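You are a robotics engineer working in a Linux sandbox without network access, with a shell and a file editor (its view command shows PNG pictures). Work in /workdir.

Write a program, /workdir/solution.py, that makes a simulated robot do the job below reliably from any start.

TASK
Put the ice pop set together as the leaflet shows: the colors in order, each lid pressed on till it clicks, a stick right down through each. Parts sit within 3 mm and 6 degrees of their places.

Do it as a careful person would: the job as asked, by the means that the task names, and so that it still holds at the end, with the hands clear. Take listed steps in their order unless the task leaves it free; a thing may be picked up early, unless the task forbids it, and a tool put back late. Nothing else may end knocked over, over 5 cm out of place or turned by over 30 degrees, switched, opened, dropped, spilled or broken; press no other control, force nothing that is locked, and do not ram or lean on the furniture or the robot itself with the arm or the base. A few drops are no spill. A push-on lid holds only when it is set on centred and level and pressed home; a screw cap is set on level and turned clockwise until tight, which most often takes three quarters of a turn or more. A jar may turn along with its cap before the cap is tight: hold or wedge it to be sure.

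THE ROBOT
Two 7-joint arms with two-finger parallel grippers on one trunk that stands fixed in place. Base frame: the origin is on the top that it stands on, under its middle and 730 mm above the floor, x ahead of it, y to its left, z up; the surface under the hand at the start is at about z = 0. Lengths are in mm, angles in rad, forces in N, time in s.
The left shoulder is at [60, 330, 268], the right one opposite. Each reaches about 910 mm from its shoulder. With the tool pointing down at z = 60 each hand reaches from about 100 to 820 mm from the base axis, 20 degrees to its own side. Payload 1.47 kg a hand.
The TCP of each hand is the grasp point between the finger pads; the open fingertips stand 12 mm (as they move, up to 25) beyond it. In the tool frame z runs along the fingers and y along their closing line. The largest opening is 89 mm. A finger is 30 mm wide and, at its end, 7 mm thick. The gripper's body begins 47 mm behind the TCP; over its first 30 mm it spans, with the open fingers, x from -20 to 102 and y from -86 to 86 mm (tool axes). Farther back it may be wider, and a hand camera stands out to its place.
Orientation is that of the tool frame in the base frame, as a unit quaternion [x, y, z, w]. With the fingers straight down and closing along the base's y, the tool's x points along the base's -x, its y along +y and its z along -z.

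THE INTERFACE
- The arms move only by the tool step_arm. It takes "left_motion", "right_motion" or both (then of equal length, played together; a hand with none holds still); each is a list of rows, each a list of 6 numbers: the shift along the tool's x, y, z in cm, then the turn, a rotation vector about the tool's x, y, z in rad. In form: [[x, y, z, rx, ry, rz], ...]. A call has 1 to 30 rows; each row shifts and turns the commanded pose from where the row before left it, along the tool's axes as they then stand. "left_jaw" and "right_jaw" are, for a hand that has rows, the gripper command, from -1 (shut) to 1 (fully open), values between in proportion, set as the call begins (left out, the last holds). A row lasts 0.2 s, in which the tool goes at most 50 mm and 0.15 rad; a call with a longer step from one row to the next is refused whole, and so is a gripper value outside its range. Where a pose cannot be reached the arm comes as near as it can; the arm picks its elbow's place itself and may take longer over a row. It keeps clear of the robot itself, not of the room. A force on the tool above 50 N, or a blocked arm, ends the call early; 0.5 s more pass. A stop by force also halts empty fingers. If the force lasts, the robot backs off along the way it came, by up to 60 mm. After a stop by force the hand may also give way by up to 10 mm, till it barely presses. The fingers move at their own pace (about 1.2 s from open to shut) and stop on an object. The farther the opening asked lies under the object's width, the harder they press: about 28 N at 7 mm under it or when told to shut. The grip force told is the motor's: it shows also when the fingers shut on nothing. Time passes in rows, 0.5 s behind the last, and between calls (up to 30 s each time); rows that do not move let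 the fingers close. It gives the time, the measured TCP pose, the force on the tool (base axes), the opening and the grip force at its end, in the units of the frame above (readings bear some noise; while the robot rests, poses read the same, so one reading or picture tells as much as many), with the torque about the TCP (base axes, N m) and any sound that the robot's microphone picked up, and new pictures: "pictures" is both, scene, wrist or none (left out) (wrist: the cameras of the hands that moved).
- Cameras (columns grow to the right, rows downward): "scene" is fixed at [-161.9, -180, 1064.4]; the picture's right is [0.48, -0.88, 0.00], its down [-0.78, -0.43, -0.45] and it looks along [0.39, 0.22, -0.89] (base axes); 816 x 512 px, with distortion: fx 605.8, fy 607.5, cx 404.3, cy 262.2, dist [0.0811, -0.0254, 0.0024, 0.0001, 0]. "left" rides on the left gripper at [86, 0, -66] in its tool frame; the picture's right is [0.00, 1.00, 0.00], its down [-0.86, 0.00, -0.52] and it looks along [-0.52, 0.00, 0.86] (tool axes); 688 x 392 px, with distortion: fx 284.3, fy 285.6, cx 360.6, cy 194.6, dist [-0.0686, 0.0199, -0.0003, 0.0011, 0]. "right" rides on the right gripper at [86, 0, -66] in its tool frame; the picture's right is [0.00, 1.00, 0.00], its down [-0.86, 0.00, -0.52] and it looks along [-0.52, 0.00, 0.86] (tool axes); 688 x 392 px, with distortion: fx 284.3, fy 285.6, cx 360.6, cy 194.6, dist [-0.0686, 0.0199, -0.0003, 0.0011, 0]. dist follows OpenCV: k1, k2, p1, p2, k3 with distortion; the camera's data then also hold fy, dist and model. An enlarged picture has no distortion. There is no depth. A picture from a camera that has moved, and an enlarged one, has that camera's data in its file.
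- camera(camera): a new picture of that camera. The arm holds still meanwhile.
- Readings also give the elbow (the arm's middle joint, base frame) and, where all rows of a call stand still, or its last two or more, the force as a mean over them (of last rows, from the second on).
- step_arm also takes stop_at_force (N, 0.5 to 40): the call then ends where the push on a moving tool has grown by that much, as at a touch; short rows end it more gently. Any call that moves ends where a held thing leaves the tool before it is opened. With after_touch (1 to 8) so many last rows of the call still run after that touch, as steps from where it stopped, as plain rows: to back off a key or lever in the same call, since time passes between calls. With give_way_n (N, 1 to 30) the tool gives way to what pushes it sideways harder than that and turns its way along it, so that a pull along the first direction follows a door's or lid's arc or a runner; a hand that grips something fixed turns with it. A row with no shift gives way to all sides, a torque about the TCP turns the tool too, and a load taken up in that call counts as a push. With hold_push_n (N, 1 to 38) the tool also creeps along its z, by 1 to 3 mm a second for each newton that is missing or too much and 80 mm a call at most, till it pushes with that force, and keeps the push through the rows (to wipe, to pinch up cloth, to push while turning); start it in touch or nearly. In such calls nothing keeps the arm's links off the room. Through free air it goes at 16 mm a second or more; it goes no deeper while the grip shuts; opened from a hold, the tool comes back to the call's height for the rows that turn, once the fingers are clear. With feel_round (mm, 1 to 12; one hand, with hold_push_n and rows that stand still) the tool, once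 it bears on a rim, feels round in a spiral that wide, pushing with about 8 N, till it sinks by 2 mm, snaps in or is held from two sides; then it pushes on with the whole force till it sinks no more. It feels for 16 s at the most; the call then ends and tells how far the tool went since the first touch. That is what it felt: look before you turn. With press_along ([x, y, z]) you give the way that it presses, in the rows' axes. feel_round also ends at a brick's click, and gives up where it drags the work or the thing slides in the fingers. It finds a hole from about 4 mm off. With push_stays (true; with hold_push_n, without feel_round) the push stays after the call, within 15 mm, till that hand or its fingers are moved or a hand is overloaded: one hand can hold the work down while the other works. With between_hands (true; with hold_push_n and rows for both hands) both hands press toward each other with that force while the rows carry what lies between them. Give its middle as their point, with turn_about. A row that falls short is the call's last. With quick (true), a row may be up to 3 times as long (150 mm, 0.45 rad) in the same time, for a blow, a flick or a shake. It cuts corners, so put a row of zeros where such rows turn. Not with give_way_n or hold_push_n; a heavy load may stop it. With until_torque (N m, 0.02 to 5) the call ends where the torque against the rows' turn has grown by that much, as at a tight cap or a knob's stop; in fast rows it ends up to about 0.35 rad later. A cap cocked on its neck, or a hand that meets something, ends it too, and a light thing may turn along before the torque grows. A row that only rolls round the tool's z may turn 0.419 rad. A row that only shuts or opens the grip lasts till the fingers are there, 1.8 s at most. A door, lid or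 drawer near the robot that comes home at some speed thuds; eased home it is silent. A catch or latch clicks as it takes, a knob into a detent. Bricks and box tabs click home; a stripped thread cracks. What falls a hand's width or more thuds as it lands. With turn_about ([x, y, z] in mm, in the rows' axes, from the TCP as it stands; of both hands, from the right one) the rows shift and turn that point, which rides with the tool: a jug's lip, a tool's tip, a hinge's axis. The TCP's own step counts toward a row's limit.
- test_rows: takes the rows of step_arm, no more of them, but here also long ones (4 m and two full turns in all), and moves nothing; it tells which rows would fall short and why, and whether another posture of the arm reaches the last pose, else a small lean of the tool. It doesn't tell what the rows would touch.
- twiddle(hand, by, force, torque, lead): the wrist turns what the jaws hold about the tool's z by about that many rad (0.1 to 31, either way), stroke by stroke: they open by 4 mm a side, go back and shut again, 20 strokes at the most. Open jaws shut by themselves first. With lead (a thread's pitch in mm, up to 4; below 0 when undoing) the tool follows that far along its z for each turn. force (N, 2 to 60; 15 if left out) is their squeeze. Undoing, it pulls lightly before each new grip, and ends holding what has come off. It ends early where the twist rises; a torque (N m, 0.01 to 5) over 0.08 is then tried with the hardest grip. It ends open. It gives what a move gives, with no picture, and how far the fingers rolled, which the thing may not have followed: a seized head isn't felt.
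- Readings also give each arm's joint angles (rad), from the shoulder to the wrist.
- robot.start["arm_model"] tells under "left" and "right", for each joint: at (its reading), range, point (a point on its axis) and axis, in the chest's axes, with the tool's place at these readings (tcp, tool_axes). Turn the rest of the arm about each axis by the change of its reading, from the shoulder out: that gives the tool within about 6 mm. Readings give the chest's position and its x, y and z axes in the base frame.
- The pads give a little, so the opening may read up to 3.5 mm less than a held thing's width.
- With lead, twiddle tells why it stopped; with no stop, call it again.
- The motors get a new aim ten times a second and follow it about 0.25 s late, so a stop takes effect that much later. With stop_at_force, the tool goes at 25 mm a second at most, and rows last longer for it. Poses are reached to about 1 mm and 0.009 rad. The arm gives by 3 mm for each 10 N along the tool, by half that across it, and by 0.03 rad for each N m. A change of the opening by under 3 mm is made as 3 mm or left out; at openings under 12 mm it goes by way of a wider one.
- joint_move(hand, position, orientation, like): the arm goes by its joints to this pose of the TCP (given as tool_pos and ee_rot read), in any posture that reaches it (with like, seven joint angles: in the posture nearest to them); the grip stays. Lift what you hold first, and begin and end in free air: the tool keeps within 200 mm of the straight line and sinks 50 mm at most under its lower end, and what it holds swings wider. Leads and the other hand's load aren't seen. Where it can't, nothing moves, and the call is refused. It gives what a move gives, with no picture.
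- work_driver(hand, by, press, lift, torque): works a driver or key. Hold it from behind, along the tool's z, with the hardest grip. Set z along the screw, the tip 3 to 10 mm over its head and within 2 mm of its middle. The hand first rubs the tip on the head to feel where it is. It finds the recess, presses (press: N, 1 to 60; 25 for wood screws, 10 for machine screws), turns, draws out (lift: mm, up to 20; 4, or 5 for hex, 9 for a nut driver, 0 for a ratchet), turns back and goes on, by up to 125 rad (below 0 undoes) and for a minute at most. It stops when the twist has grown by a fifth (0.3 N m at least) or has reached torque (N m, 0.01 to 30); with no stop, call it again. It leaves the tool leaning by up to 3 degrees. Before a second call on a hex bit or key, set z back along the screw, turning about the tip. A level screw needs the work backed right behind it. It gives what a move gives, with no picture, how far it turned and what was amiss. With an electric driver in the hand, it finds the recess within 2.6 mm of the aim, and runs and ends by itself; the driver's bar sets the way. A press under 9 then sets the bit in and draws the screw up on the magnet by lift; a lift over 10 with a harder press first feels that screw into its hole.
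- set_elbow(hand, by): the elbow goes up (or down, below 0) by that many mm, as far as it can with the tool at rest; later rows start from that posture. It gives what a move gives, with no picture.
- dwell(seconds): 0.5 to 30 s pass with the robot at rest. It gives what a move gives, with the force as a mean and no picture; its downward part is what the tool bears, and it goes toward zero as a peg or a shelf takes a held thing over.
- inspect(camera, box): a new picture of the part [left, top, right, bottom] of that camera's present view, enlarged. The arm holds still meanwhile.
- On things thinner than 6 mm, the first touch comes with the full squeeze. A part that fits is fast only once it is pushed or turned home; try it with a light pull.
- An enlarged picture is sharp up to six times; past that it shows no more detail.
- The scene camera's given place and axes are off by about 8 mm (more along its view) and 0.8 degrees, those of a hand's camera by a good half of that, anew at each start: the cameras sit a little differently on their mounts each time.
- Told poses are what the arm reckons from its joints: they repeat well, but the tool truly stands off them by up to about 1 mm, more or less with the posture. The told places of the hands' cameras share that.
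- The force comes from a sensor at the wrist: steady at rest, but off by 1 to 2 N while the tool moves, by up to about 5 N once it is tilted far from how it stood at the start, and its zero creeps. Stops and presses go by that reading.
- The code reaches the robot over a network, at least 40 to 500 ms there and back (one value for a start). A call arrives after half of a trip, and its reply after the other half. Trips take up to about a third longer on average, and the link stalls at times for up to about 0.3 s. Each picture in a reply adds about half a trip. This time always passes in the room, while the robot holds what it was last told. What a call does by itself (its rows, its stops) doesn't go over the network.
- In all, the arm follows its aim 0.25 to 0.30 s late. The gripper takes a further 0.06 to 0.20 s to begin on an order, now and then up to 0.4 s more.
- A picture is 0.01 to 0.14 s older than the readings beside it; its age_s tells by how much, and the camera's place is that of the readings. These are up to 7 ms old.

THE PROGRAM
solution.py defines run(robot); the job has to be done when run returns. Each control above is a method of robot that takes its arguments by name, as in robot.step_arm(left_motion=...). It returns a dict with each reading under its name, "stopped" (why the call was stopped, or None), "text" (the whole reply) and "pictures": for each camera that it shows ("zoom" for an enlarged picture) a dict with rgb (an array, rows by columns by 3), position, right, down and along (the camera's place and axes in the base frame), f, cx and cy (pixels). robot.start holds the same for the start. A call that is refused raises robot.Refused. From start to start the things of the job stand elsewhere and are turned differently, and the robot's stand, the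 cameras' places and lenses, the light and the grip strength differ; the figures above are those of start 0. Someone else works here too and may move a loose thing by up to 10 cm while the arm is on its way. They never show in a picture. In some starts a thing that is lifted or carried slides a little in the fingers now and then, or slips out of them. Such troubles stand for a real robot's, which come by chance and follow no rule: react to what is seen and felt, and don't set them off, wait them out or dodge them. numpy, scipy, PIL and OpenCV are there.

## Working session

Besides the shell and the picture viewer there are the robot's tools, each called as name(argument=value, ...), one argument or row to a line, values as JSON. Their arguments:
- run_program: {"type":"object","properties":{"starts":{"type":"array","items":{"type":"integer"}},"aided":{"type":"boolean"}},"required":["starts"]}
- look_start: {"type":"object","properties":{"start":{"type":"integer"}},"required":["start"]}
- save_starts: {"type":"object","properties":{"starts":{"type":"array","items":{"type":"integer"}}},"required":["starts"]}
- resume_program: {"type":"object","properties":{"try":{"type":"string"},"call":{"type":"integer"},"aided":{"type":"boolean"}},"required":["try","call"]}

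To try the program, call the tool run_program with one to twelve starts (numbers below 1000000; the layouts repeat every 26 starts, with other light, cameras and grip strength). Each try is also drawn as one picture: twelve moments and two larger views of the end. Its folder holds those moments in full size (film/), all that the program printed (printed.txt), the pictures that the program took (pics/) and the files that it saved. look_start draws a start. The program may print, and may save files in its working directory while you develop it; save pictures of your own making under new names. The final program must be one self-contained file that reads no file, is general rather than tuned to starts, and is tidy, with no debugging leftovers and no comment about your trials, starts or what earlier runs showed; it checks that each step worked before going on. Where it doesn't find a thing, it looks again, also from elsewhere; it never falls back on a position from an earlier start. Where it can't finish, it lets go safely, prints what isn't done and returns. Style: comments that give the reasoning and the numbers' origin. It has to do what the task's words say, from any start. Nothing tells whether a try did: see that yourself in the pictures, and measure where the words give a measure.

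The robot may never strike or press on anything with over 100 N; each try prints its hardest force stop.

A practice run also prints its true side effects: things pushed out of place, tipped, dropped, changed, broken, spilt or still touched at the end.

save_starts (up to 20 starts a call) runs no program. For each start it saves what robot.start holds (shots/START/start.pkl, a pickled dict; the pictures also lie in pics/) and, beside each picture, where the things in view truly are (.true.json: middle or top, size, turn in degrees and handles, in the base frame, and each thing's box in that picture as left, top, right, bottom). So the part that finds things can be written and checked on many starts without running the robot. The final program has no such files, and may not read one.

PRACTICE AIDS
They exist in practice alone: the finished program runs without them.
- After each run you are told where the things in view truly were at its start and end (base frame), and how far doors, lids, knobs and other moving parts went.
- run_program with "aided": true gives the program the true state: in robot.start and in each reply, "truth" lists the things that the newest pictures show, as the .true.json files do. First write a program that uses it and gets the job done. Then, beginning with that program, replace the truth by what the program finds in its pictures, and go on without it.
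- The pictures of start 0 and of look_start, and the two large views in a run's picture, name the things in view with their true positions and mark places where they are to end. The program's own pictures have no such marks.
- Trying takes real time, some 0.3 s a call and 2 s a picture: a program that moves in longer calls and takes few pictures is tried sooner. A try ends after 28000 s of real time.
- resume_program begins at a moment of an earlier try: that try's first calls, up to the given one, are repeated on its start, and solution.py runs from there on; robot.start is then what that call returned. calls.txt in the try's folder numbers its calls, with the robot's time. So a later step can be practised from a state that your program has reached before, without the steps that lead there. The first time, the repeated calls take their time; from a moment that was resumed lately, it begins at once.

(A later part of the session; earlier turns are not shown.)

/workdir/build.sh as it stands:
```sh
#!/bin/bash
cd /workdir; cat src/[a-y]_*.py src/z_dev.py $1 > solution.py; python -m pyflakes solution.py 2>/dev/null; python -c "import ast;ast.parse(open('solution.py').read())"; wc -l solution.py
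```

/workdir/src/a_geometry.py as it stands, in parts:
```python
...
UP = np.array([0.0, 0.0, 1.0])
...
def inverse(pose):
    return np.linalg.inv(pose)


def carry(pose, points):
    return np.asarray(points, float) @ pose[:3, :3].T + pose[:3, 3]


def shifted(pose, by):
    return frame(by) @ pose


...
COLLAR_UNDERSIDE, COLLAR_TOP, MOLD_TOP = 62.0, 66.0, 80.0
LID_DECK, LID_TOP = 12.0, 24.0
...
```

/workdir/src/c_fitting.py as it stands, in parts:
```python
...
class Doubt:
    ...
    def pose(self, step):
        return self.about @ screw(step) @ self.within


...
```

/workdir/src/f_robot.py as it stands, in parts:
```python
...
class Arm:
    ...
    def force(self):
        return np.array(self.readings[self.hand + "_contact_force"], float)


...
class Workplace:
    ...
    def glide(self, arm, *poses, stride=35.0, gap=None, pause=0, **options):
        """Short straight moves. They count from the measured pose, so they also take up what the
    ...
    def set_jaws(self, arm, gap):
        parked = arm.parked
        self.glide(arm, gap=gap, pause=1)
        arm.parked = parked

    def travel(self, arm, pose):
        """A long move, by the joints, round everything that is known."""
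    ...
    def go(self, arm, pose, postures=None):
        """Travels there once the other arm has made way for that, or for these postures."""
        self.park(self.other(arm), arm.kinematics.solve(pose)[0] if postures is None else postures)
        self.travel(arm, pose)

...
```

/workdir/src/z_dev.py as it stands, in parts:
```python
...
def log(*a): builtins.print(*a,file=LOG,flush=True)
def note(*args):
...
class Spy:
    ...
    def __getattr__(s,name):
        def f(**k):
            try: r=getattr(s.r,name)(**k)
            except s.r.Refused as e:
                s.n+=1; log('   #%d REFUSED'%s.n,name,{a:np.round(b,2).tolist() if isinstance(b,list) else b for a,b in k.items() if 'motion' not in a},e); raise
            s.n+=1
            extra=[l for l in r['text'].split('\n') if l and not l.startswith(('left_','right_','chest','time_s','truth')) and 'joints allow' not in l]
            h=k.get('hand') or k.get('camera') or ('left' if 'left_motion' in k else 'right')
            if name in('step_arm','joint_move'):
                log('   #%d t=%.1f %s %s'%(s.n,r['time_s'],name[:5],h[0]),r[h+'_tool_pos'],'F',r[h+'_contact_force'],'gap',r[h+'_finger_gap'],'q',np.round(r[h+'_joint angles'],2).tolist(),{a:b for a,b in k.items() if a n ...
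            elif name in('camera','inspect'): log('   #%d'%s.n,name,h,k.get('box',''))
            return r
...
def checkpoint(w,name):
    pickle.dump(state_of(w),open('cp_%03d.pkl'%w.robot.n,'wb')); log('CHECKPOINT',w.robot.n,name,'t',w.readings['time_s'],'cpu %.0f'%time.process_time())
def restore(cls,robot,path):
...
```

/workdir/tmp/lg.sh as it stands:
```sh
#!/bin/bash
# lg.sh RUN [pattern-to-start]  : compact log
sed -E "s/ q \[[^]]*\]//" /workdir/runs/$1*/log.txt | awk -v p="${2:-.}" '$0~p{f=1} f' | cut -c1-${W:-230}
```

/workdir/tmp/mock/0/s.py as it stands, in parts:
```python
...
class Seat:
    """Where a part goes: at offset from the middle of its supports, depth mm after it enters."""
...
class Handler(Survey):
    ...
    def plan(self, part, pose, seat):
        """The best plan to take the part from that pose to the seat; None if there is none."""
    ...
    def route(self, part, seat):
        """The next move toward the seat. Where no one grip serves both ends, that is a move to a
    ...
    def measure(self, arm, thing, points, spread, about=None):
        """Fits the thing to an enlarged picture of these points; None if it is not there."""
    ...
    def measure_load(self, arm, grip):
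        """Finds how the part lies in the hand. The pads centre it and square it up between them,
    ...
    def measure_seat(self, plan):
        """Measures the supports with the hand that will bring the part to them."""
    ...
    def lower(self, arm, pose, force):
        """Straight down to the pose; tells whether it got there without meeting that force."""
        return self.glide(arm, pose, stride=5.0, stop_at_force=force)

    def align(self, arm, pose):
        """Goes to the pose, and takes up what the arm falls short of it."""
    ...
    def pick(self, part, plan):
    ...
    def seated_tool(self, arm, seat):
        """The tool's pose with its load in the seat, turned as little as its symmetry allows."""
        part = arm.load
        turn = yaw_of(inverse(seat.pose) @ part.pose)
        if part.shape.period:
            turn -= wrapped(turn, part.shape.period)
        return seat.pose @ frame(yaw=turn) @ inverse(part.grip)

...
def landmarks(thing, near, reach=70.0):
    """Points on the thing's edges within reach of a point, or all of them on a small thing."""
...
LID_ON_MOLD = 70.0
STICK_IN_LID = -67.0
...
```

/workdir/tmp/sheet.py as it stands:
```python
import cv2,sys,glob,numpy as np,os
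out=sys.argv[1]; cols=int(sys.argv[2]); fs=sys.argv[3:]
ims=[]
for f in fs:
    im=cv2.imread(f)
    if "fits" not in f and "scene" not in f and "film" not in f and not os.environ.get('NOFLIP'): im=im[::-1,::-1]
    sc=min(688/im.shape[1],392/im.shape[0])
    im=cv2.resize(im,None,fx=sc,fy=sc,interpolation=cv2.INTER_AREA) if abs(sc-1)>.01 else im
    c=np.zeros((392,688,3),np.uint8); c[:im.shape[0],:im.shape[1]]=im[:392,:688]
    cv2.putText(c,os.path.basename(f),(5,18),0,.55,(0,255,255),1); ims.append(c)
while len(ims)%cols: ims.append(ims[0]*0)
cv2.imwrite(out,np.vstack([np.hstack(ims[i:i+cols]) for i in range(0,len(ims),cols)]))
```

```bash
cd /workdir; W=200 tmp/lg.sh 014 'PLAN rack' | grep -v "joint\|camera\|inspect\|fit picture" | sed 's/step_ //' | head -120
```

```text
PLAN rack plate right tilt 0 width 56 cost 0.34  [404.4, 0.6, 23.1, 84.8, 0.0, 180.0] [258.6, 22.9, 94.9, 95.8, 0.0, 180.0]
   #125 t=197.6 r [98.0, -546.5, 540.3] F [-0.3, 0.4, 0.2] gap 72.0 {'right_jaw': 0.6216216216216217}  
vantage rack plate [0.0, 0.0, 0.0] 0.85 23.70
measure rack plate share 1.00 pose [404.8, -0.1, 0.2, 84.9, -0.0, -0.0] change [-0.6, -0.5, 0.2, 0.1, -0.0, -0.0]
   #134 t=214.6 r [405.0, 0.1, 43.3] F [-0.3, 0.1, 0.0] gap 72.0   
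   #135 t=215.6 r [405.0, 0.1, 42.5] F [-0.4, 0.0, 0.1] gap 72.0   
   #136 t=217.0 r [403.8, 0.0, 22.8] F [0.0, 0.0, 0.4] gap 72.0 {'stop_at_force': 5}  
   #137 t=218.6 r [404.2, 0.1, 23.7] F [-0.1, 0.0, 0.2] gap 56.0 {'right_jaw': -1.0}  
   #138 t=220.0 r [404.7, 0.2, 53.9] F [-0.1, 0.0, -0.6] gap 56.0   
   #139 t=221.8 r [404.8, 0.2, 123.5] F [-0.5, 0.2, -1.0] gap 56.0   
measure rack plate share 0.93 pose [404.8, -0.2, 100.5, 85.1, -0.2, -0.1] change [-0.3, -0.6, -0.5, -0.2, 0.2, -0.1]
vantage stand [70.0, -70.0, 0.0] 0.71 32.67
measure stand share 0.74 pose [245.3, 159.2, 4.3, 95.8, -0.0, 0.0] change [-1.2, -0.5, 0.5, 0.0, -0.0, 0.0]
vantage stand [0.0, -70.0, 0.0] 0.30 32.67
measure stand share 0.72 pose [273.6, -116.4, 3.8, 95.7, -0.0, 0.0] change [-2.0, -0.9, 0.1, -0.1, -0.0, 0.0]
   #148 t=229.1 r [259.3, 21.4, 124.0] F [0.0, 0.1, -1.0] gap 56.0   
   #149 t=230.1 r [260.2, 21.8, 123.7] F [-0.4, 0.2, -1.0] gap 56.0   
measure rack plate share 0.78 pose [260.1, 21.4, 100.9, 95.8, -0.1, 0.0] change [0.1, -0.0, -0.2, -0.0, -0.0, -0.0]
   #152 t=232.3 r [259.6, 21.8, 113.6] F [-0.1, 0.3, -1.1] gap 56.0   
   #153 t=233.3 r [258.9, 22.4, 112.4] F [-0.1, 0.2, -1.0] gap 56.0   
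   #154 t=235.1 r [259.7, 21.9, 95.5] F [-0.2, 0.5, 0.6] gap 56.0 {'stop_at_force': 6} stopped in row 5 (right hand): the force on the tool changed by as much as was asked; the commanded pose no
touch rack plate short [0.27, 0.07, 0.68]
   #155 t=237.3 r [260.3, 23.2, 95.2] F [-2.2, -2.1, 11.8] gap 56.0 {'hold_push_n': 12}  
pressed rack plate short [0.87, 1.37, 0.38]
   #156 t=239.5 r [260.2, 23.1, 95.2] F [-0.2, 0.0, -0.1] gap 66.4 {'right_jaw': 0.4864864864864866}  
   #157 t=240.7 r [259.3, 21.8, 119.3] F [-0.1, 0.1, 0.0] gap 66.4   
   #158 t=241.9 r [259.1, 22.2, 149.1] F [-0.3, -0.1, -0.2] gap 66.4   
measure rack plate share 0.87 pose [260.0, 23.0, 72.2, 96.0, -0.0, 0.0] change [0.2, 0.2, 0.2, 0.0, -0.0, 0.0]
CHECKPOINT 159 rack plate t 241.9 cpu 28
PLAN red mold left tilt 0 width 37 cost 8.45  [449.0, 248.2, 91.7, -15.0, 0.0, -180.0] [249.9, 122.2, 111.7, -54.1, 0.0, 180.0]
   #160 t=243.8 l [21.7, 546.4, 539.9] F [-0.2, -0.2, -0.2] gap 52.8 {'left_jaw': 0.1936936936936937}  
vantage red mold [0.0, 0.0, 0.0] 0.85 38.00
measure red mold share 0.97 pose [449.1, 247.1, 0.6, -0.0, -0.0, 0.0] change [0.1, -1.1, 0.6, -0.0, -0.0, 0.0]
   #169 t=258.9 l [449.4, 246.6, 116.4] F [-0.2, -0.3, -0.2] gap 52.8   
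   #170 t=259.9 l [448.7, 247.3, 116.5] F [-0.4, -0.4, -0.1] gap 52.8   
   #171 t=261.5 l [448.7, 246.9, 91.6] F [-0.2, -0.4, -0.1] gap 52.8 {'stop_at_force': 5}  
   #172 t=263.1 l [449.6, 246.7, 91.6] F [-0.3, -0.5, 0.2] gap 36.4 {'left_jaw': -1.0}  
   #173 t=264.3 l [449.4, 246.9, 122.6] F [-0.2, -0.4, -0.5] gap 36.4   
   #174 t=266.1 l [449.0, 246.9, 190.2] F [0.1, -0.6, -0.4] gap 36.4   
measure red mold share 0.99 pose [448.4, 246.7, 99.1, -0.0, -0.2, 0.7] change [0.1, 1.5, 0.1, -0.0, -0.0, 0.7]
vantage rack plate [-50.0, 0.0, 0.0] 0.78 31.75
measure rack plate share 0.79 pose [259.4, 23.7, 72.3, -84.0, 0.0, 0.0] change [-1.0, -1.0, 0.2, 0.1, 0.0, 0.0]
   #180 t=271.6 l [249.4, 124.4, 188.0] F [-0.1, -0.5, -0.3] gap 36.4   
   #181 t=272.6 l [250.2, 123.1, 188.2] F [0.0, -0.6, -0.2] gap 36.4   
measure red mold share 0.98 pose [249.2, 123.0, 97.4, -38.8, 0.2, 0.1] change [0.1, -0.3, -0.1, -0.0, -0.2, 0.1]
   #184 t=274.8 l [249.9, 123.9, 177.4] F [-0.1, -0.4, -0.3] gap 36.4   
   #185 t=278.5 l [250.5, 123.5, 111.8] F [0.1, -0.1, 0.7] gap 36.4 {'stop_at_force': 6} stopped in row 15 (left hand): the force on the tool changed by as much as was asked; the commanded pose 
touch red mold short [0.63, -0.07, 0.61]
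   #186 t=280.7 l [252.0, 121.4, 111.5] F [-0.9, 1.8, 12.6] gap 36.4 {'hold_push_n': 12}  
pressed red mold short [2.13, -2.17, 0.31]
   #187 t=282.5 l [251.8, 121.6, 111.6] F [-0.2, -0.2, -0.2] gap 47.6 {'left_jaw': 0.05855855855855863}  
   #188 t=283.7 l [250.8, 123.5, 136.9] F [0.2, -0.5, 0.1] gap 47.6   
   #189 t=284.9 l [250.7, 123.5, 165.7] F [-0.1, -0.6, 0.0] gap 47.6   
measure red mold share 1.00 pose [250.8, 121.0, 20.7, -38.9, 0.0, 0.0] change [-0.5, 0.1, 0.5, 0.0, 0.0, 0.0]
CHECKPOINT 190 red mold t 284.9 cpu 29
PLAN orange mold left tilt 0 width 37 cost 6.63  [112.2, -6.6, 91.7, -0.0, 0.0, 180.0] [254.1, 73.4, 111.9, -84.0, 0.0, -180.0]
   #191 t=286.3 l [250.7, 123.5, 165.6] F [-0.2, -0.6, -0.3] gap 53.6 {'left_jaw': 0.1936936936936937}  
vantage orange mold [0.0, 0.0, 0.0] 0.85 36.37
measure orange mold share 0.96 pose [112.2, -6.5, 0.3, -0.0, -0.0, 0.0] change [0.0, 0.1, 0.3, -0.0, -0.0, 0.0]
   #196 t=292.4 l [111.8, -6.1, 115.9] F [0.0, -0.2, 0.1] gap 53.6   
   #197 t=293.4 l [112.4, -7.0, 115.6] F [0.0, -0.1, 0.2] gap 53.6   
   #198 t=294.9 l [112.2, -5.7, 91.5] F [-0.3, -0.3, -0.1] gap 53.6 {'stop_at_force': 5}  
   #199 t=296.6 l [111.8, -6.0, 91.9] F [-0.2, -0.5, 0.3] gap 36.9 {'left_jaw': -1.0}  
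   #200 t=297.7 l [112.1, -6.0, 122.3] F [-0.1, -0.5, -0.5] gap 36.9   
   #201 t=299.5 l [112.0, -5.8, 191.3] F [-0.3, -0.6, -0.5] gap 36.9   
measure orange mold share 0.92 pose [112.2, -6.3, 100.0, 0.0, 0.2, 0.2] change [-0.0, 0.2, -0.3, -0.0, -0.2, 0.2]
vantage rack plate [0.0, -70.0, 0.0] 0.65 32.61
measure rack plate share 0.69 pose [259.8, 23.0, 72.5, -84.2, 0.0, 0.0] change [0.7, 0.5, 0.2, -0.2, 0.0, 0.0]
   #207 t=306.3 l [254.7, 73.3, 188.8] F [-0.1, -0.3, -0.5] gap 36.9   
   #208 t=307.2 l [255.5, 73.6, 188.9] F [-0.2, -0.5, -0.6] gap 36.9   
measure orange mold share 0.94 pose [255.6, 72.7, 97.6, -83.9, 0.3, 0.3] change [1.0, -0.5, -0.1, -0.0, -0.0, 0.3]
   #211 t=309.5 l [254.5, 73.8, 177.5] F [-0.1, -0.4, -0.4] gap 36.9   
   #212 t=310.5 l [255.2, 73.8, 177.5] F [-0.1, -0.2, -0.2] gap 36.9   
   #213 t=314.2 l [255.3, 74.1, 111.9] F [-0.3, -0.4, 0.9] gap 36.9 {'stop_at_force': 6} stopped in row 15 (left hand): the force on the tool changed by as much as was asked; the commanded pose 
touch orange mold short [0.41, -0.05, 0.23]
   #214 t=316.4 l [256.3, 72.5, 111.6] F [-0.3, 1.8, 10.5] gap 36.9 {'hold_push_n': 12}  
pressed orange mold short [1.41, -1.65, -0.07]
   #215 t=318.2 l [256.2, 72.6, 111.7] F [-0.4, -0.3, 0.0] gap 46.8 {'left_jaw': 0.05855855855855863}  
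   #216 t=319.4 l [255.1, 74.1, 136.4] F [-0.3, -0.3, -0.3] gap 46.8   
   #217 t=320.6 l [255.4, 73.6, 166.2] F [0.1, -0.2, 0.1] gap 46.8   
measure orange mold share 0.96 pose [256.0, 70.9, 20.6, -83.9, 0.0, -0.0] change [0.1, -0.4, 0.2, 0.0, 0.0, -0.0]
CHECKPOINT 218 orange mold t 320.6 cpu 30
PLAN yellow mold right tilt -15 width 37 cost 18.27  [71.1, 193.2, 94.7, -60.0, 15.0, 180.0] [259.6, 24.4, 115.2, 95.8, 15.0, 180.0]
   #219 t=322.2 r [21.9, -546.8, 539.6] F [-0.2, 0.1, 0.0] gap 53.2 {'right_jaw': 0.1936936936936937}  
vantage yellow mold [0.0, 0.0, 0.0] 0.85 17.86
measure yellow mold share 0.92 pose [71.0, 195.0, 0.5, 0.0, -0.0, 0.0] change [0.6, 0.5, 0.5, 0.0, -0.0, 0.0]
   #228 t=338.3 r [71.8, 194.1, 115.1] F [-0.3, 0.1, -0.3] gap 53.2   
   #229 t=339.3 r [71.8, 194.1, 116.2] F [-0.3, -0.1, 0.1] gap 53.2   
   #230 t=340.9 r [71.4, 193.6, 95.7] F [-0.1, 0.2, 0.2] gap 53.2 {'stop_at_force': 5}  
   #231 t=342.5 r [71.5, 193.6, 96.1] F [-0.1, 0.2, 0.5] gap 36.9 {'right_jaw': -1.0}  
   #232 t=343.7 r [71.7, 193.7, 125.9] F [-0.3, 0.2, 0.3] gap 30.4   
   #233 t=344.1 r [71.9, 192.9, 126.9] F [-0.4, 0.2, 0.2] gap 0.0  stopped in row 1 (right hand): the held thing left the tool; the commanded pose is now the measured one ['stopped in row 1 (rig
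Traceback (most recent call last):
  File "solution.py", line 1738, in run
    w.assemble()
    ~~~~~~~~~~^^
  File "solution.py", line 1665, in assemble
    self.do(mold, Seat([self.plate], (PITCH * (k - 2), 0, PLATE_TOP - COLLAR_UNDERSIDE), COLLAR_UNDERSIDE))
    ~~~~~~~^^^^^^^^^^^^^^^^^^^^^^^^^^^^^^^^^^^^^^^^^^^^^^^^^^^^^^^^^^^^^^^^^^^^^^^^^^^^^^^^^^^^^^^^^^^^^^^^
  File "solution.py", line 1654, in do
    self.pick(part, plan)
    ~~~~~~~~~^^^^^^^^^^^^
  File "solution.py", line 1587, in pick
    self.check_load(arm, grip)
    ~~~~~~~~~~~~~~~^^^^^^^^^^^
  File "solution.py", line 1549, in check_load
    raise Trouble(f"the {arm.hand} hand has no proper hold of the {arm.load.name}")
<run_path>.Trouble: the right hand has no proper hold of the yellow mold
```

View /workdir/runs/014_start0/film.png

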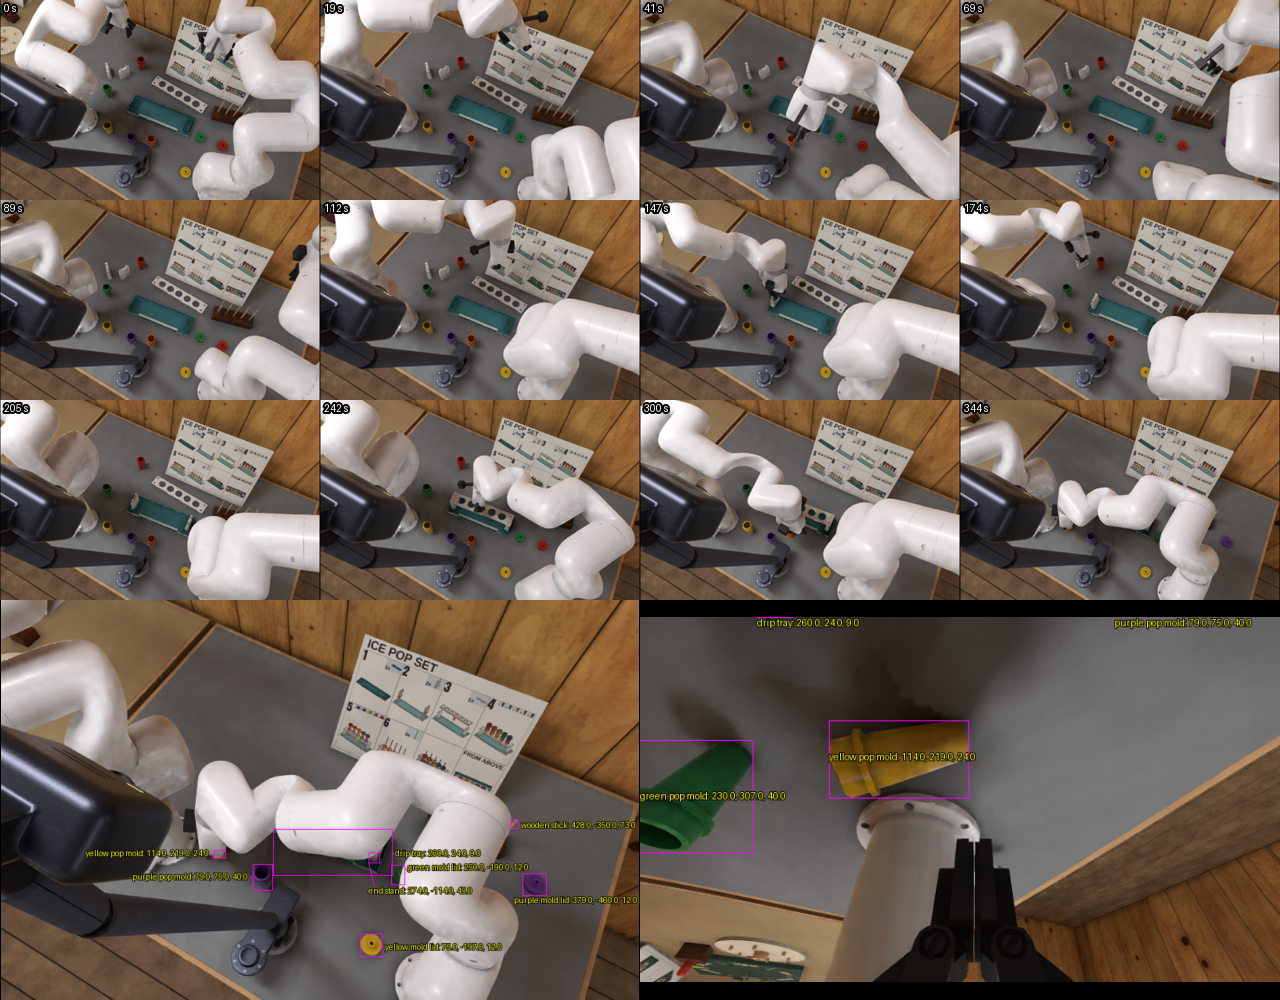

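```bash
cd /workdir && grep -n "23[0-3]" runs/014_start0/calls.txt | cut -c1-200 | head; cat > tmp/main_x.py <<'EOF'
def run(robot):
    import traceback
    w=restore(Assembly,robot,'/workdir/runs/014_start0/cp_218.pkl'); w.floor=85
    try:
        m=w.molds[2]; seat=Seat([w.plate],(0,0,-52),62); plan=w.route(m,seat); arm=plan.arm
        note(arm.hand,plan.grip.tilt,plan.pick)
        w.set_jaws(arm,53); w.go(arm,shifted(plan.pick,60*UP)); pts=landmarks(m,m.middle)
        hold=inverse(m.pose)@plan.pick
        m.pose=w.measure(arm,m,pts,(4,4,.3,0,0,0)); t=m.pose@hold
        w.align(arm,shifted(t,22*UP)); w.lower(arm,t,5); w.glide(arm,gap=0,pause=2); arm.load=m; m.grip=inverse(arm.pose)@m.pose
        w.measure_load(arm,plan.grip)
        for k in range(12):
            w.glide(arm,shifted(arm.pose,5*UP),pause=3); log(w.readings['right_grasp_force']); w.measure_load(arm,plan.grip)
    except Exception:
        log(traceback.format_exc()); print(traceback.format_exc()[-300:])
EOF
./build.sh tmp/main_x.py
```

```text
149:149 230.1 s step_arm
150:150 231.1 s dwell
151:151 231.2 s inspect
152:152 232.3 s step_arm
153:153 233.3 s step_arm
230:230 340.9 s step_arm
231:231 342.5 s step_arm
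232:232 343.7 s step_arm
233:233 344.1 s step_arm
1741 solution.py
```

resume_program(
  try="014_start0",
  call=218,
)

```text
start 0: the program ran to its end; ended at 346 s after 23 calls; force stops 0; side effects: none; picture: runs/015_start0/film.png
truly, at the start (base frame, mm): drip tray middle [260.0, 24.0, 9.0], turned -84.0 degrees; end stand middle [331.0, 374.0, 41.0], turned 134.0 degrees; end stand middle [364.0, 298.0, 41.0], turned 67.0 degrees; rack plate middle [405.0, 1.0, 5.0], turned -95.0 degrees; red pop mold middle [450.0, 248.0, 40.0], turned 85.0 degrees; wooden stick middle [396.0, -209.0, 73.0], turned -77.0 degrees; orange pop mold middle [113.0, -6.0, 40.0], turned -36.0 degrees; wooden stick middle [404.0, -245.0, 73.0], turned -77.0 degrees; yellow pop mold middle [72.0, 193.0, 40.0], turned 96.0 degrees; wooden stick middle [412.0, -280.0, 73.0], turned -77.0 degrees; green pop mold middle [230.0, 307.0, 40.0], turned 94.0 degrees; wooden stick middle [420.0, -315.0, 73.0], turned -77.0 degrees; purple pop mold middle [79.0, 75.0, 40.0], turned -40.0 degrees; wooden stick middle [428.0, -350.0, 73.0], turned -77.0 degrees; red mold lid middle [262.0, -292.0, 12.0], turned -73.0 degrees; yellow mold lid middle [75.0, -197.0, 12.0], turned -99.0 degrees
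truly, at the end (base frame, mm): drip tray middle [260.0, 24.0, 9.0], turned -84.0 degrees; end stand middle [246.0, 161.0, 45.0], turned 96.0 degrees; end stand middle [274.0, -114.0, 45.0], turned 96.0 degrees; rack plate middle [261.0, 23.0, 77.0], turned -84.0 degrees; red pop mold middle [252.0, 121.0, 60.0], turned 46.0 degrees; orange pop mold middle [257.0, 72.0, 60.0], turned -120.0 degrees; yellow pop mold middle [75.0, 195.0, 41.0], turned 105.0 degrees; green pop mold middle [230.0, 307.0, 40.0], turned 94.0 degrees; purple pop mold middle [79.0, 75.0, 40.0], turned -40.0 degrees; wooden stick middle [428.0, -350.0, 73.0], turned -77.0 degrees; yellow mold lid middle [75.0, -197.0, 12.0], turned -99.0 degrees; green mold lid middle [250.0, -190.0, 12.0], turned -67.0 degrees; purple mold lid middle [379.0, -460.0, 12.0], turned 47.0 degrees
                                                                       ~~~~~~~~~~~~~~^^^^^^^^^^^^^^^
  File "solution.py", line 1531, in measure_load
    raise Trouble(f"the {part.name} does not lie in the hand as it should")
<run_path>.Trouble: the yellow mold does not lie in the hand as it should
```

```bash
cd /workdir && W=250 tmp/lg.sh 015 'right' | grep -v "joint\|camera\|inspect\|fit picture" | sed 's/step_ //' | head -40; grep -h "held thing\|sound" runs/01[45]*/log.txt | cut -c100-600; python tmp/sheet.py tmp/a.png 2 runs/015_start0/fits/*.jpg
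```

```text
right -15 [71.1, 193.2, 94.7, -60.0, 15.0, 180.0]
   #221 t=322.4 r [21.8, -546.5, 539.8] F [-0.3, 0.1, 0.0] gap 53.2 {'right_jaw': 0.1936936936936937}  
measure yellow mold share 0.92 pose [71.0, 194.9, 0.5, 0.0, -0.0, 0.0] change [0.6, 0.4, 0.5, 0.0, -0.0, 0.0]
   #229 t=335.6 r [72.4, 193.2, 117.5] F [-0.4, 0.2, 0.1] gap 53.2   
   #230 t=336.6 r [72.2, 194.2, 116.6] F [-0.3, 0.3, 0.1] gap 53.2   
   #231 t=338.2 r [71.3, 193.1, 94.9] F [-0.3, 0.0, 0.3] gap 53.2 {'stop_at_force': 5}  
   #232 t=339.8 r [71.1, 193.0, 95.3] F [-0.5, 0.0, 0.6] gap 36.9 {'right_jaw': -1.0}  
measure yellow mold share 0.92 pose [70.2, 195.1, 0.8, -0.2, -0.6, 0.3] change [-0.7, 1.5, -0.2, 0.0, 0.0, 0.7]
   #234 t=341.4 r [71.2, 192.8, 100.5] F [-0.1, 0.1, -0.1] gap 36.9   
27.9
measure yellow mold share 0.94 pose [70.3, 195.0, 6.1, -0.2, -0.7, 0.4] change [-0.1, 0.1, -0.1, -0.0, 0.0, 0.1]
   #236 t=343.0 r [71.1, 192.8, 105.2] F [-0.6, 0.3, 0.0] gap 36.9   
28.6
measure yellow mold share 0.98 pose [70.3, 194.8, 11.1, -0.2, -0.8, 0.4] change [0.1, 0.0, -0.3, 0.0, 0.0, 0.0]
   #238 t=344.6 r [71.0, 192.7, 110.1] F [-0.6, 0.1, -0.2] gap 36.9   
28.5
measure yellow mold share 0.97 pose [70.2, 194.9, 15.7, -0.2, -0.8, 0.4] change [-0.1, -0.0, 0.3, 0.0, 0.0, 0.0]
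   #240 t=346.1 r [71.3, 193.1, 115.3] F [-0.5, 0.2, 0.1] gap 3.2  stopped in row 4 (right hand): the held thing left the tool; the commanded pose is now the measured one ['stopped in row 4 (right hand): the held thing left the tool; the comman
2.0
measure yellow mold share 0.13 pose [75.5, 185.6, 21.4, 0.1, -4.3, -5.9] change [1.5, 0.3, -0.3, -0.0, 7.2, -0.1]
Traceback (most recent call last):
  File "solution.py", line 1739, in run
    w.glide(arm,shifted(arm.pose,5*UP),pause=3); log(w.readings['right_grasp_force']); w.measure_load(arm,plan.grip)
                                                                                       ~~~~~~~~~~~~~~^^^^^^^^^^^^^^^
  File "solution.py", line 1531, in measure_load
    raise Trouble(f"the {part.name} does not lie in the hand as it should")
<run_path>.Trouble: the yellow mold does not lie in the hand as it should

.24, 0.56, 2.37]  stopped in row 1 (right hand): the held thing left the tool; the commanded pose is now the measured one ['stopped in row 1 (right hand): the held thing left the tool; the commanded pose is now the measured one']
0.25, 0.52, 2.36]  stopped in row 4 (right hand): the held thing left the tool; the commanded pose is now the measured one ['stopped in row 4 (right hand): the held thing left the tool; the commanded pose is now the measured one']
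```

```bash
cd /workdir && sed -i "s/extra=\[l for l in r\['text'\].split('\\\\n') if l and/extra=[l[:120] for l in r['text'].split('\\\\n') if l and not l.startswith('stopped') and/; s/r\['stopped'\] or '',extra/(r['stopped'] or '')[:75],extra/" src/z_dev.py && cat > tmp/main_x.py <<'EOF'
def run(robot):
    import traceback
    w=restore(Assembly,robot,'/workdir/runs/014_start0/cp_218.pkl'); w.floor=85
    def place(part,plan,top):
        arm,seat=plan.arm,plan.seat
        w.measure_seat(plan)
        w.travel(arm, shifted(w.seated_tool(arm, seat), seat.rise * UP))
        w.align(arm, shifted(w.seated_tool(arm, seat), (seat.depth + 15) * UP))
        w.measure_load(arm, plan.grip)
        target = w.seated_tool(arm, seat); note('target',target)
        w.align(arm, shifted(target, (seat.depth + 4) * UP))
        w.lower(arm, shifted(target, -12 * UP), 3)
        for k in range(14):
            t=target.copy(); t[2,3]=arm.pose[2,3]-1.2; t[:2,3]+=0.15*arm.force[:2]
            w.glide(arm,t,pause=2); note('   off',arm.pose[:3,3]-target[:3,3],Rotation.from_matrix(arm.pose[:3,:3]@target[:3,:3].T).as_rotvec(degrees=True),w.readings[arm.hand+'_ft_torque'])
            if arm.force[2]>top: break
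        w.measure_load(arm, plan.grip) if 0 else None
        while arm.force[2]>2:
            t=target.copy(); t[2,3]=arm.pose[2,3]+min(2.4,0.3*arm.force[2]); t[:2,3]+=0.15*arm.force[:2]
            w.glide(arm,t,pause=2)
        w.glide(arm, gap=plan.grip.width + 10, pause=2); arm.load=None
        w.glide(arm, shifted(arm.pose, 70 * UP), stride=15.0,pause=2)
        pose = w.measure(arm, part, carry(part.pose, part.shape.corners), (2, 2, 1.5, 0, 0, 0))
        if pose is not None: part.pose=pose
        part.seated=True
    try:
        for lid,mold in zip(w.lids[:2],w.molds):
            seat=Seat([mold], (0, 0, LID_ON_MOLD), MOLD_TOP - LID_ON_MOLD)
            plan=w.route(lid,seat); note('PLAN',plan.arm.hand,plan.grip.tilt,bool(plan.seat.supports))
            w.pick(lid,plan)
            if not plan.seat.supports:
                w.place(lid,plan); plan=w.route(lid,seat); note('PLAN',plan.arm.hand,plan.grip.tilt,bool(plan.seat.supports)); w.pick(lid,plan)
            place(lid,plan,32)
        checkpoint(w,'lids')
        st=w.sticks[0]; seat=Seat([w.lids[0]], (0, 0, STICK_IN_LID), LID_TOP - STICK_IN_LID)
        plan=w.route(st,seat); note('PLAN',plan.arm.hand,plan.grip.tilt); w.pick(st,plan); place(st,plan,14)
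    except Exception:
        log(traceback.format_exc()); print(traceback.format_exc()[-300:])
EOF
./build.sh tmp/main_x.py
```

```text
1764 solution.py
```

resume_program(
  try="014_start0",
  call=218,
)

```text
start 0: the program ran to its end; ended at 490 s after 137 calls; force stops 0; side effects: none; picture: runs/016_start0/film.png
truly, at the start (base frame, mm): drip tray middle [260.0, 24.0, 9.0], turned -84.0 degrees; end stand middle [331.0, 374.0, 41.0], turned 134.0 degrees; end stand middle [364.0, 298.0, 41.0], turned 67.0 degrees; rack plate middle [405.0, 1.0, 5.0], turned -95.0 degrees; red pop mold middle [450.0, 248.0, 40.0], turned 85.0 degrees; wooden stick middle [396.0, -209.0, 73.0], turned -77.0 degrees; orange pop mold middle [113.0, -6.0, 40.0], turned -36.0 degrees; wooden stick middle [404.0, -245.0, 73.0], turned -77.0 degrees; yellow pop mold middle [72.0, 193.0, 40.0], turned 96.0 degrees; wooden stick middle [412.0, -280.0, 73.0], turned -77.0 degrees; green pop mold middle [230.0, 307.0, 40.0], turned 94.0 degrees; wooden stick middle [420.0, -315.0, 73.0], turned -77.0 degrees; purple pop mold middle [79.0, 75.0, 40.0], turned -40.0 degrees; wooden stick middle [428.0, -350.0, 73.0], turned -77.0 degrees; red mold lid middle [262.0, -292.0, 12.0], turned -73.0 degrees; yellow mold lid middle [75.0, -197.0, 12.0], turned -99.0 degrees
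truly, at the end (base frame, mm): drip tray middle [260.0, 24.0, 9.0], turned -84.0 degrees; end stand middle [246.0, 162.0, 45.0], turned 96.0 degrees; end stand middle [273.0, -113.0, 45.0], turned 96.0 degrees; rack plate middle [261.0, 24.0, 77.0], turned -84.0 degrees; red pop mold middle [252.0, 123.0, 60.0], turned 47.0 degrees; wooden stick middle [396.0, -209.0, 73.0], turned -77.0 degrees; orange pop mold middle [257.0, 73.0, 60.0], turned -120.0 degrees; wooden stick middle [404.0, -245.0, 73.0], turned -77.0 degrees; yellow pop mold middle [72.0, 193.0, 40.0], turned 96.0 degrees; wooden stick middle [412.0, -280.0, 73.0], turned -77.0 degrees; green pop mold middle [230.0, 307.0, 40.0], turned 94.0 degrees; wooden stick middle [420.0, -315.0, 73.0], turned -77.0 degrees; purple pop mold middle [79.0, 75.0, 40.0], turned -40.0 degrees; wooden stick middle [428.0, -350.0, 73.0], turned -77.0 degrees; red mold lid middle [252.0, 123.0, 104.0], turned -60.0 degrees; orange mold lid middle [257.0, 73.0, 103.0], turned 152.0 degrees
lan.arm.hand,plan.grip.tilt); w.pick(st,plan); place(st,plan,14)
                                                                      ~~~~~~^^^^^^^^^
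  File "solution.py", line 1575, in pick
    raise Trouble(f"the {part.name} is not where it was")
<run_path>.Trouble: the stick is not where it was
```

```bash
cd /workdir && W=200 tmp/lg.sh 016 | grep -v "joint\|camera\|inspect\|fit picture" | sed 's/step_ //' | awk '/^target/{f=1} /^PLAN|^vant|^measure/{print;next} f' | head -130; ls runs/016_start0/fits | wc -l
```

```text
PLAN left 0 True
vantage red lid [0.0, 0.0, 0.0] 0.85 20.41
measure red lid share 0.99 pose [260.7, -292.4, 0.6, 0.0, 0.0, 0.0] change [-1.5, -0.7, 0.6, 0.0, 0.0, 0.0]
measure red lid share 0.95 pose [260.6, -292.7, 100.2, 0.0, 0.2, 0.5] change [0.4, -0.1, -0.2, 0.0, -0.4, -0.1]
vantage red mold [-50.0, 0.0, 0.0] 0.78 29.06
measure red mold share 0.98 pose [251.3, 120.8, 20.3, -38.9, 0.0, 0.0] change [0.0, 0.2, 0.0, -0.0, 0.0, 0.0]
measure red lid share 0.91 pose [251.1, 120.5, 115.2, 21.4, 0.1, -0.6] change [0.1, 0.2, -0.0, -0.0, 0.3, -0.0]
target [251.4, 121.1, 128.5, -83.8, -0.3, -179.6]
   #243 t=349.2 l [251.3, 121.4, 142.5] F [-0.4, -0.6, 0.1] gap 14.8   
   #244 t=350.3 l [251.4, 121.5, 137.7] F [-0.1, -0.3, -0.2] gap 14.8 {'stop_at_force': 3} stopped in row 3 (left hand): the force on the tool changed by as much as w 
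   #245 t=351.5 l [251.9, 120.3, 136.8] F [-0.4, -0.8, -0.5] gap 14.8   
   off [0.46, -0.78, 8.32] [0.53, -0.11, -0.08] [0.13, -0.07, 0.01]
   #246 t=352.7 l [251.3, 121.3, 135.3] F [-0.2, -0.6, 0.0] gap 14.8   
   off [-0.14, 0.22, 6.82] [-0.05, 0.11, -0.08] [0.08, -0.03, 0.01]
   #247 t=353.9 l [251.5, 121.4, 134.4] F [-0.4, -0.5, -0.3] gap 14.8   
   off [0.06, 0.32, 5.92] [-0.05, 0.11, -0.08] [0.07, -0.06, 0.01]
   #248 t=355.1 l [250.3, 120.8, 133.3] F [-0.1, -0.5, -0.2] gap 14.8   
   off [-1.14, -0.28, 4.82] [-0.05, 0.11, -0.08] [0.07, -0.02, 0.01]
   #249 t=356.3 l [251.8, 121.1, 132.1] F [-0.7, -0.7, -0.1] gap 14.8   
   off [0.36, 0.02, 3.62] [0.14, -0.37, 0.0] [0.07, -0.04, 0.01]
   #250 t=357.5 l [251.8, 120.3, 131.7] F [0.2, -0.1, 2.5] gap 14.8   
   off [0.36, -0.78, 3.22] [-0.13, 0.02, -0.08] [0.17, -0.09, 0.0]
   #251 t=358.7 l [251.9, 120.4, 131.6] F [-0.9, -0.5, 6.2] gap 14.8   
   off [0.46, -0.68, 3.12] [-0.2, -0.06, 0.49] [0.18, -0.05, 0.01]
   #252 t=359.9 l [252.0, 120.6, 131.6] F [-0.8, -1.4, 7.5] gap 14.8   
   off [0.56, -0.48, 3.12] [0.05, -0.13, -0.32] [0.13, -0.03, 0.01]
   #253 t=361.1 l [251.8, 120.2, 131.5] F [0.6, 0.6, 9.9] gap 14.8   
   off [0.36, -0.88, 3.02] [0.04, 0.03, 0.0] [0.17, -0.09, 0.01]
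   #254 t=362.3 l [252.1, 120.5, 131.4] F [-0.9, -1.1, 11.3] gap 14.8   
   off [0.66, -0.58, 2.92] [-0.21, 0.1, 0.0] [0.13, -0.02, 0.01]
   #255 t=363.5 l [251.6, 120.7, 131.4] F [0.1, -1.1, 12.3] gap 14.8   
   off [0.16, -0.38, 2.92] [-0.19, -0.23, 0.0] [0.11, -0.07, 0.01]
   #256 t=364.7 l [251.5, 120.7, 131.3] F [-0.3, -0.8, 14.5] gap 14.8   
   off [0.06, -0.38, 2.82] [-0.19, -0.23, 0.0] [0.15, -0.06, 0.01]
   #257 t=365.9 l [251.8, 120.5, 131.3] F [-0.4, -0.1, 16.4] gap 14.8   
   off [0.36, -0.58, 2.82] [-0.05, 0.11, 0.0] [0.11, -0.08, 0.01]
   #258 t=367.1 l [251.8, 120.5, 131.2] F [-0.8, -0.9, 18.2] gap 14.8   
   off [0.36, -0.58, 2.72] [0.04, 0.03, 0.0] [0.08, -0.07, 0.01]
   #259 t=368.2 l [251.2, 121.3, 131.7] F [0.8, -2.8, 13.7] gap 14.8   
   #260 t=369.4 l [250.7, 121.7, 131.8] F [1.2, -2.2, 9.8] gap 14.8   
   #261 t=370.6 l [250.3, 121.5, 131.8] F [0.3, -0.3, 7.6] gap 14.8   
   #262 t=371.8 l [250.2, 122.0, 132.0] F [0.1, -0.8, 2.6] gap 14.8   
   #263 t=373.0 l [251.5, 121.4, 131.9] F [-1.0, -0.1, 3.3] gap 14.8   
   #264 t=374.2 l [251.1, 121.5, 132.0] F [-0.5, -0.3, 0.4] gap 14.8   
   #265 t=375.6 l [251.2, 121.5, 132.0] F [-0.4, -0.4, -0.2] gap 26.0 {'left_jaw': -0.4144144144144144}  
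   #266 t=377.6 l [251.2, 121.4, 202.0] F [-0.1, -0.3, -0.4] gap 26.0   
measure red lid share 1.00 pose [251.2, 121.5, 93.7, 21.4, -0.3, -0.2] change [0.0, 0.4, -0.1, 0.0, 0.0, 0.0]
PLAN right -30 False
   #268 t=380.3 r [210.3, -590.5, 400.2] F [-0.4, 0.1, 0.2] gap 32.5 {'right_jaw': -0.2792792792792792}  
vantage orange lid [0.0, 0.0, 0.0] 0.85 18.36
measure orange lid share 0.98 pose [158.2, -411.9, 1.4, -0.0, 0.0, 0.0] change [-0.3, 1.0, 1.4, -0.0, 0.0, 0.0]
   #276 t=391.1 r [160.8, -414.6, 61.8] F [-0.5, 0.0, 0.2] gap 32.5   
   #277 t=392.1 r [160.7, -414.6, 61.8] F [-0.3, -0.1, 0.2] gap 32.5   
   #278 t=393.5 r [161.2, -415.6, 43.5] F [-0.4, 0.1, 0.3] gap 32.5 {'stop_at_force': 5}  
   #279 t=395.1 r [161.3, -415.7, 43.5] F [-0.5, -0.1, 0.3] gap 15.6 {'right_jaw': -1.0}  
   #280 t=396.3 r [160.7, -415.0, 73.5] F [-0.4, 0.1, -0.2] gap 15.6   
   #281 t=398.1 r [160.7, -414.8, 142.3] F [-0.4, -0.1, -0.1] gap 15.6   
measure orange lid share 0.76 pose [157.2, -411.7, 100.1, -0.2, -0.4, -0.0] change [0.0, 0.9, 0.0, 0.0, 0.3, 0.3]
   #286 t=404.9 r [140.9, -115.7, 56.8] F [-0.5, 0.1, -0.1] gap 15.6   
   #287 t=405.9 r [141.0, -115.5, 57.1] F [-0.5, 0.1, -0.1] gap 15.6   
measure orange lid share 0.75 pose [139.9, -120.4, 15.0, 120.1, 0.3, 0.1] change [-0.1, -0.4, -0.1, 0.0, -0.4, -0.0]
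   #290 t=408.1 r [142.1, -114.8, 46.7] F [-0.7, -0.2, -0.1] gap 15.6   
   #291 t=409.1 r [140.5, -115.4, 45.7] F [-0.4, 0.0, -0.1] gap 15.6   
   #292 t=410.2 r [140.6, -115.5, 43.2] F [-0.3, -0.2, 0.9] gap 15.6 {'stop_at_force': 6} stopped in row 2 (right hand): the force on the tool changed by as much as  
touch orange lid short [-0.56, -0.13, 1.09]
   #293 t=411.6 r [140.5, -115.5, 43.2] F [-0.7, 0.0, 0.0] gap 26.4 {'right_jaw': -0.4144144144144144}  
   #294 t=412.8 r [140.8, -116.0, 73.3] F [-0.3, -0.3, -0.2] gap 26.4   
   #295 t=414.2 r [141.0, -115.3, 110.0] F [-0.6, 0.1, -0.1] gap 26.4   
measure orange lid share 1.00 pose [139.1, -119.6, 1.4, 120.3, -0.0, 0.0] change [0.7, -0.2, 1.4, -0.0, -0.0, 0.0]
PLAN left 0 True
   #297 t=415.4 l [21.8, 546.8, 540.0] F [-0.1, -0.6, -0.3] gap 32.0 {'left_jaw': -0.2792792792792792}  
vantage orange lid [0.0, 0.0, 0.0] 0.85 20.44
measure orange lid share 0.99 pose [138.1, -118.6, 0.6, 120.3, -0.0, -0.0] change [2.0, 0.1, 0.6, 0.0, -0.0, -0.0]
   #307 t=431.9 l [138.1, -118.5, 60.5] F [-0.3, -0.5, 0.1] gap 32.0   
   #308 t=433.4 l [138.2, -119.0, 37.5] F [-0.2, -0.4, 0.0] gap 32.0 {'stop_at_force': 5}  
   #309 t=435.0 l [138.4, -118.7, 37.9] F [-0.5, -0.9, 0.3] gap 15.9 {'left_jaw': -1.0}  
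   #310 t=436.4 l [138.4, -119.2, 68.4] F [-0.2, -0.4, -0.3] gap 15.9   
   #311 t=438.2 l [138.6, -119.0, 136.7] F [-0.5, -0.6, -0.5] gap 15.9   
measure orange lid share 1.00 pose [138.4, -118.9, 100.0, 120.3, -0.5, -0.1] change [0.2, -0.1, -0.6, -0.0, -0.5, 0.0]
vantage orange mold [0.0, 0.0, 50.0] 0.78 40.00
measure orange mold share 1.00 pose [255.9, 71.7, 20.6, -83.9, 0.0, -0.0] change [-0.7, -0.3, 0.1, -0.0, 0.0, -0.0]
   #317 t=443.6 l [255.3, 72.1, 152.5] F [-0.1, -0.6, -0.2] gap 15.6   
   #318 t=444.6 l [256.6, 71.5, 152.4] F [-0.1, -0.4, -0.6] gap 15.6   
measure orange lid share 0.90 pose [256.1, 71.2, 115.8, 111.4, 0.4, 0.1] change [0.0, 0.4, -0.2, 0.0, 0.2, 0.1]
target [256.4, 71.9, 127.1, -83.9, -0.1, -179.9]
   #321 t=446.8 l [256.1, 72.2, 141.0] F [-0.4, -0.5, -0.1] gap 15.6   
   #322 t=447.8 l [256.2, 72.2, 141.2] F [-0.4, -0.3, -0.1] gap 15.6   
   #323 t=449.3 l [256.4, 71.6, 130.2] F [-1.0, -0.2, 0.7] gap 15.6 {'stop_at_force': 3} stopped in row 5 (left hand): the force on the tool changed by as much as w 
   #324 t=450.5 l [256.5, 71.9, 130.1] F [0.0, -0.9, 2.1] gap 15.6   
   off [0.05, -0.03, 3.04] [0.03, 0.19, -0.49] [0.05, -0.09, 0.0]
   #325 t=451.7 l [256.8, 71.4, 130.0] F [-0.8, 0.2, 5.2] gap 15.6   
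   off [0.35, -0.53, 2.94] [-0.05, 0.11, 0.25] [0.13, -0.01, 0.01]
   #326 t=452.9 l [256.8, 71.5, 130.0] F [-1.0, -0.1, 6.5] gap 15.6   
   off [0.35, -0.43, 2.94] [-0.12, 0.02, 0.25] [0.1, -0.03, 0.0]
   #327 t=454.1 l [256.3, 71.1, 129.9] F [-0.3, 0.5, 9.6] gap 15.6   
   off [-0.15, -0.83, 2.84] [-0.17, -0.55, -0.24] [0.12, 0.03, 0.0]
   #328 t=455.3 l [256.6, 71.4, 129.8] F [-0.5, -0.6, 11.0] gap 15.6   
   off [0.15, -0.53, 2.74] [-0.36, -0.07, -0.24] [0.09, -0.02, 0.0]
   #329 t=456.5 l [256.9, 71.3, 129.8] F [-1.0, -0.8, 13.5] gap 15.6   
   off [0.45, -0.63, 2.74] [0.2, 0.04, 0.25] [0.06, 0.03, 0.01]
   #330 t=457.7 l [256.8, 71.5, 129.7] F [0.2, -0.4, 14.6] gap 15.6   
   off [0.35, -0.43, 2.64] [0.05, -0.13, 0.25] [0.08, -0.04, 0.01]
   #331 t=458.9 l [256.6, 71.8, 129.7] F [0.6, -0.8, 15.6] gap 15.6   
   off [0.15, -0.13, 2.64] [-0.37, 0.09, -0.24] [0.13, -0.07, 0.0]
   #332 t=460.1 l [256.6, 71.7, 128.5] F [-1.1, -1.9, 16.1] gap 15.6   ['heard: snap']
   off [0.15, -0.23, 1.44] [-0.05, 0.11, -0.24] [0.02, -0.02, -0.01]
   #333 t=461.2 l [256.5, 71.4, 128.4] F [-0.4, 0.6, 20.7] gap 15.6   
   off [0.05, -0.53, 1.34] [0.13, -0.21, 0.09] [0.09, 0.01, -0.02]
   #334 t=462.6 l [256.8, 71.3, 128.1] F [-2.8, 0.1, 22.6] gap 15.6   
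   off [0.35, -0.63, 1.04] [0.12, -0.05, -0.08] [0.1, 0.01, -0.05]
   #335 t=463.8 l [256.8, 71.4, 127.6] F [-0.2, -0.2, 23.1] gap 15.6   
   off [0.35, -0.53, 0.54] [-0.05, 0.11, -0.08] [0.13, 0.02, -0.04]
   #336 t=465.0 l [256.7, 71.5, 127.6] F [0.1, -1.4, 23.2] gap 15.6   
   off [0.25, -0.43, 0.54] [-0.12, 0.02, 0.09] [0.14, -0.01, -0.02]
   #337 t=466.2 l [256.7, 71.5, 127.6] F [-0.4, -0.8, 25.2] gap 15.6   
   off [0.25, -0.43, 0.54] [-0.12, 0.02, 0.09] [0.15, 0.02, -0.01]
   #338 t=467.4 l [256.2, 72.2, 127.7] F [1.3, -3.3, 20.0] gap 15.6   
   #339 t=468.6 l [256.1, 72.3, 127.7] F [1.1, -2.4, 16.8] gap 15.6   
   #340 t=469.8 l [255.7, 72.7, 127.8] F [1.7, -2.8, 11.3] gap 15.6   
   #341 t=471.0 l [255.7, 72.3, 127.7] F [1.4, -1.4, 8.7] gap 15.6   
   #342 t=472.2 l [255.8, 72.5, 127.8] F [0.1, -1.9, 5.4] gap 15.6   
   #343 t=473.4 l [255.6, 72.7, 127.8] F [-0.6, -0.1, 2.9] gap 15.6   
   #344 t=474.6 l [255.9, 72.1, 128.0] F [-0.9, -0.3, 0.7] gap 15.6   
   #345 t=476.0 l [256.9, 72.6, 127.9] F [-0.3, -0.7, 0.2] gap 25.6 {'left_jaw': -0.4144144144144144}  
   #346 t=478.0 l [256.8, 72.4, 197.6] F [0.1, -0.8, -0.2] gap 25.6   
measure orange lid share 1.00 pose [255.8, 72.4, 92.5, 111.5, 0.0, -0.1] change [0.3, 0.6, 1.1, 0.0, -0.0, -0.0]
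CHECKPOINT 347 lids t 478.0 cpu 4
PLAN right 0
   #348 t=480.1 r [219.3, -606.9, 560.0] F [-0.3, -0.1, 0.0] gap 21.6 {'right_jaw': -0.5045045045045045}  
vantage stick [0.0, 0.0, 0.0] 0.50 40.00
15
```

```bash
cd /workdir && W=200 tmp/lg.sh 016 'vantage stick' | grep measure; cd runs/016_start0/fits; python ../../../tmp/sheet.py /workdir/tmp/a.png 2 001.jpg 002.jpg 003.jpg 004.jpg 007.jpg 008.jpg 014.jpg 015.jpg
```

```text
measure stick share 0.48 pose [428.2, -353.1, 5.0, 103.0, -0.0, 0.0] change [-1.7, -0.7, -0.0, 0.0, -0.0, 0.0]
```

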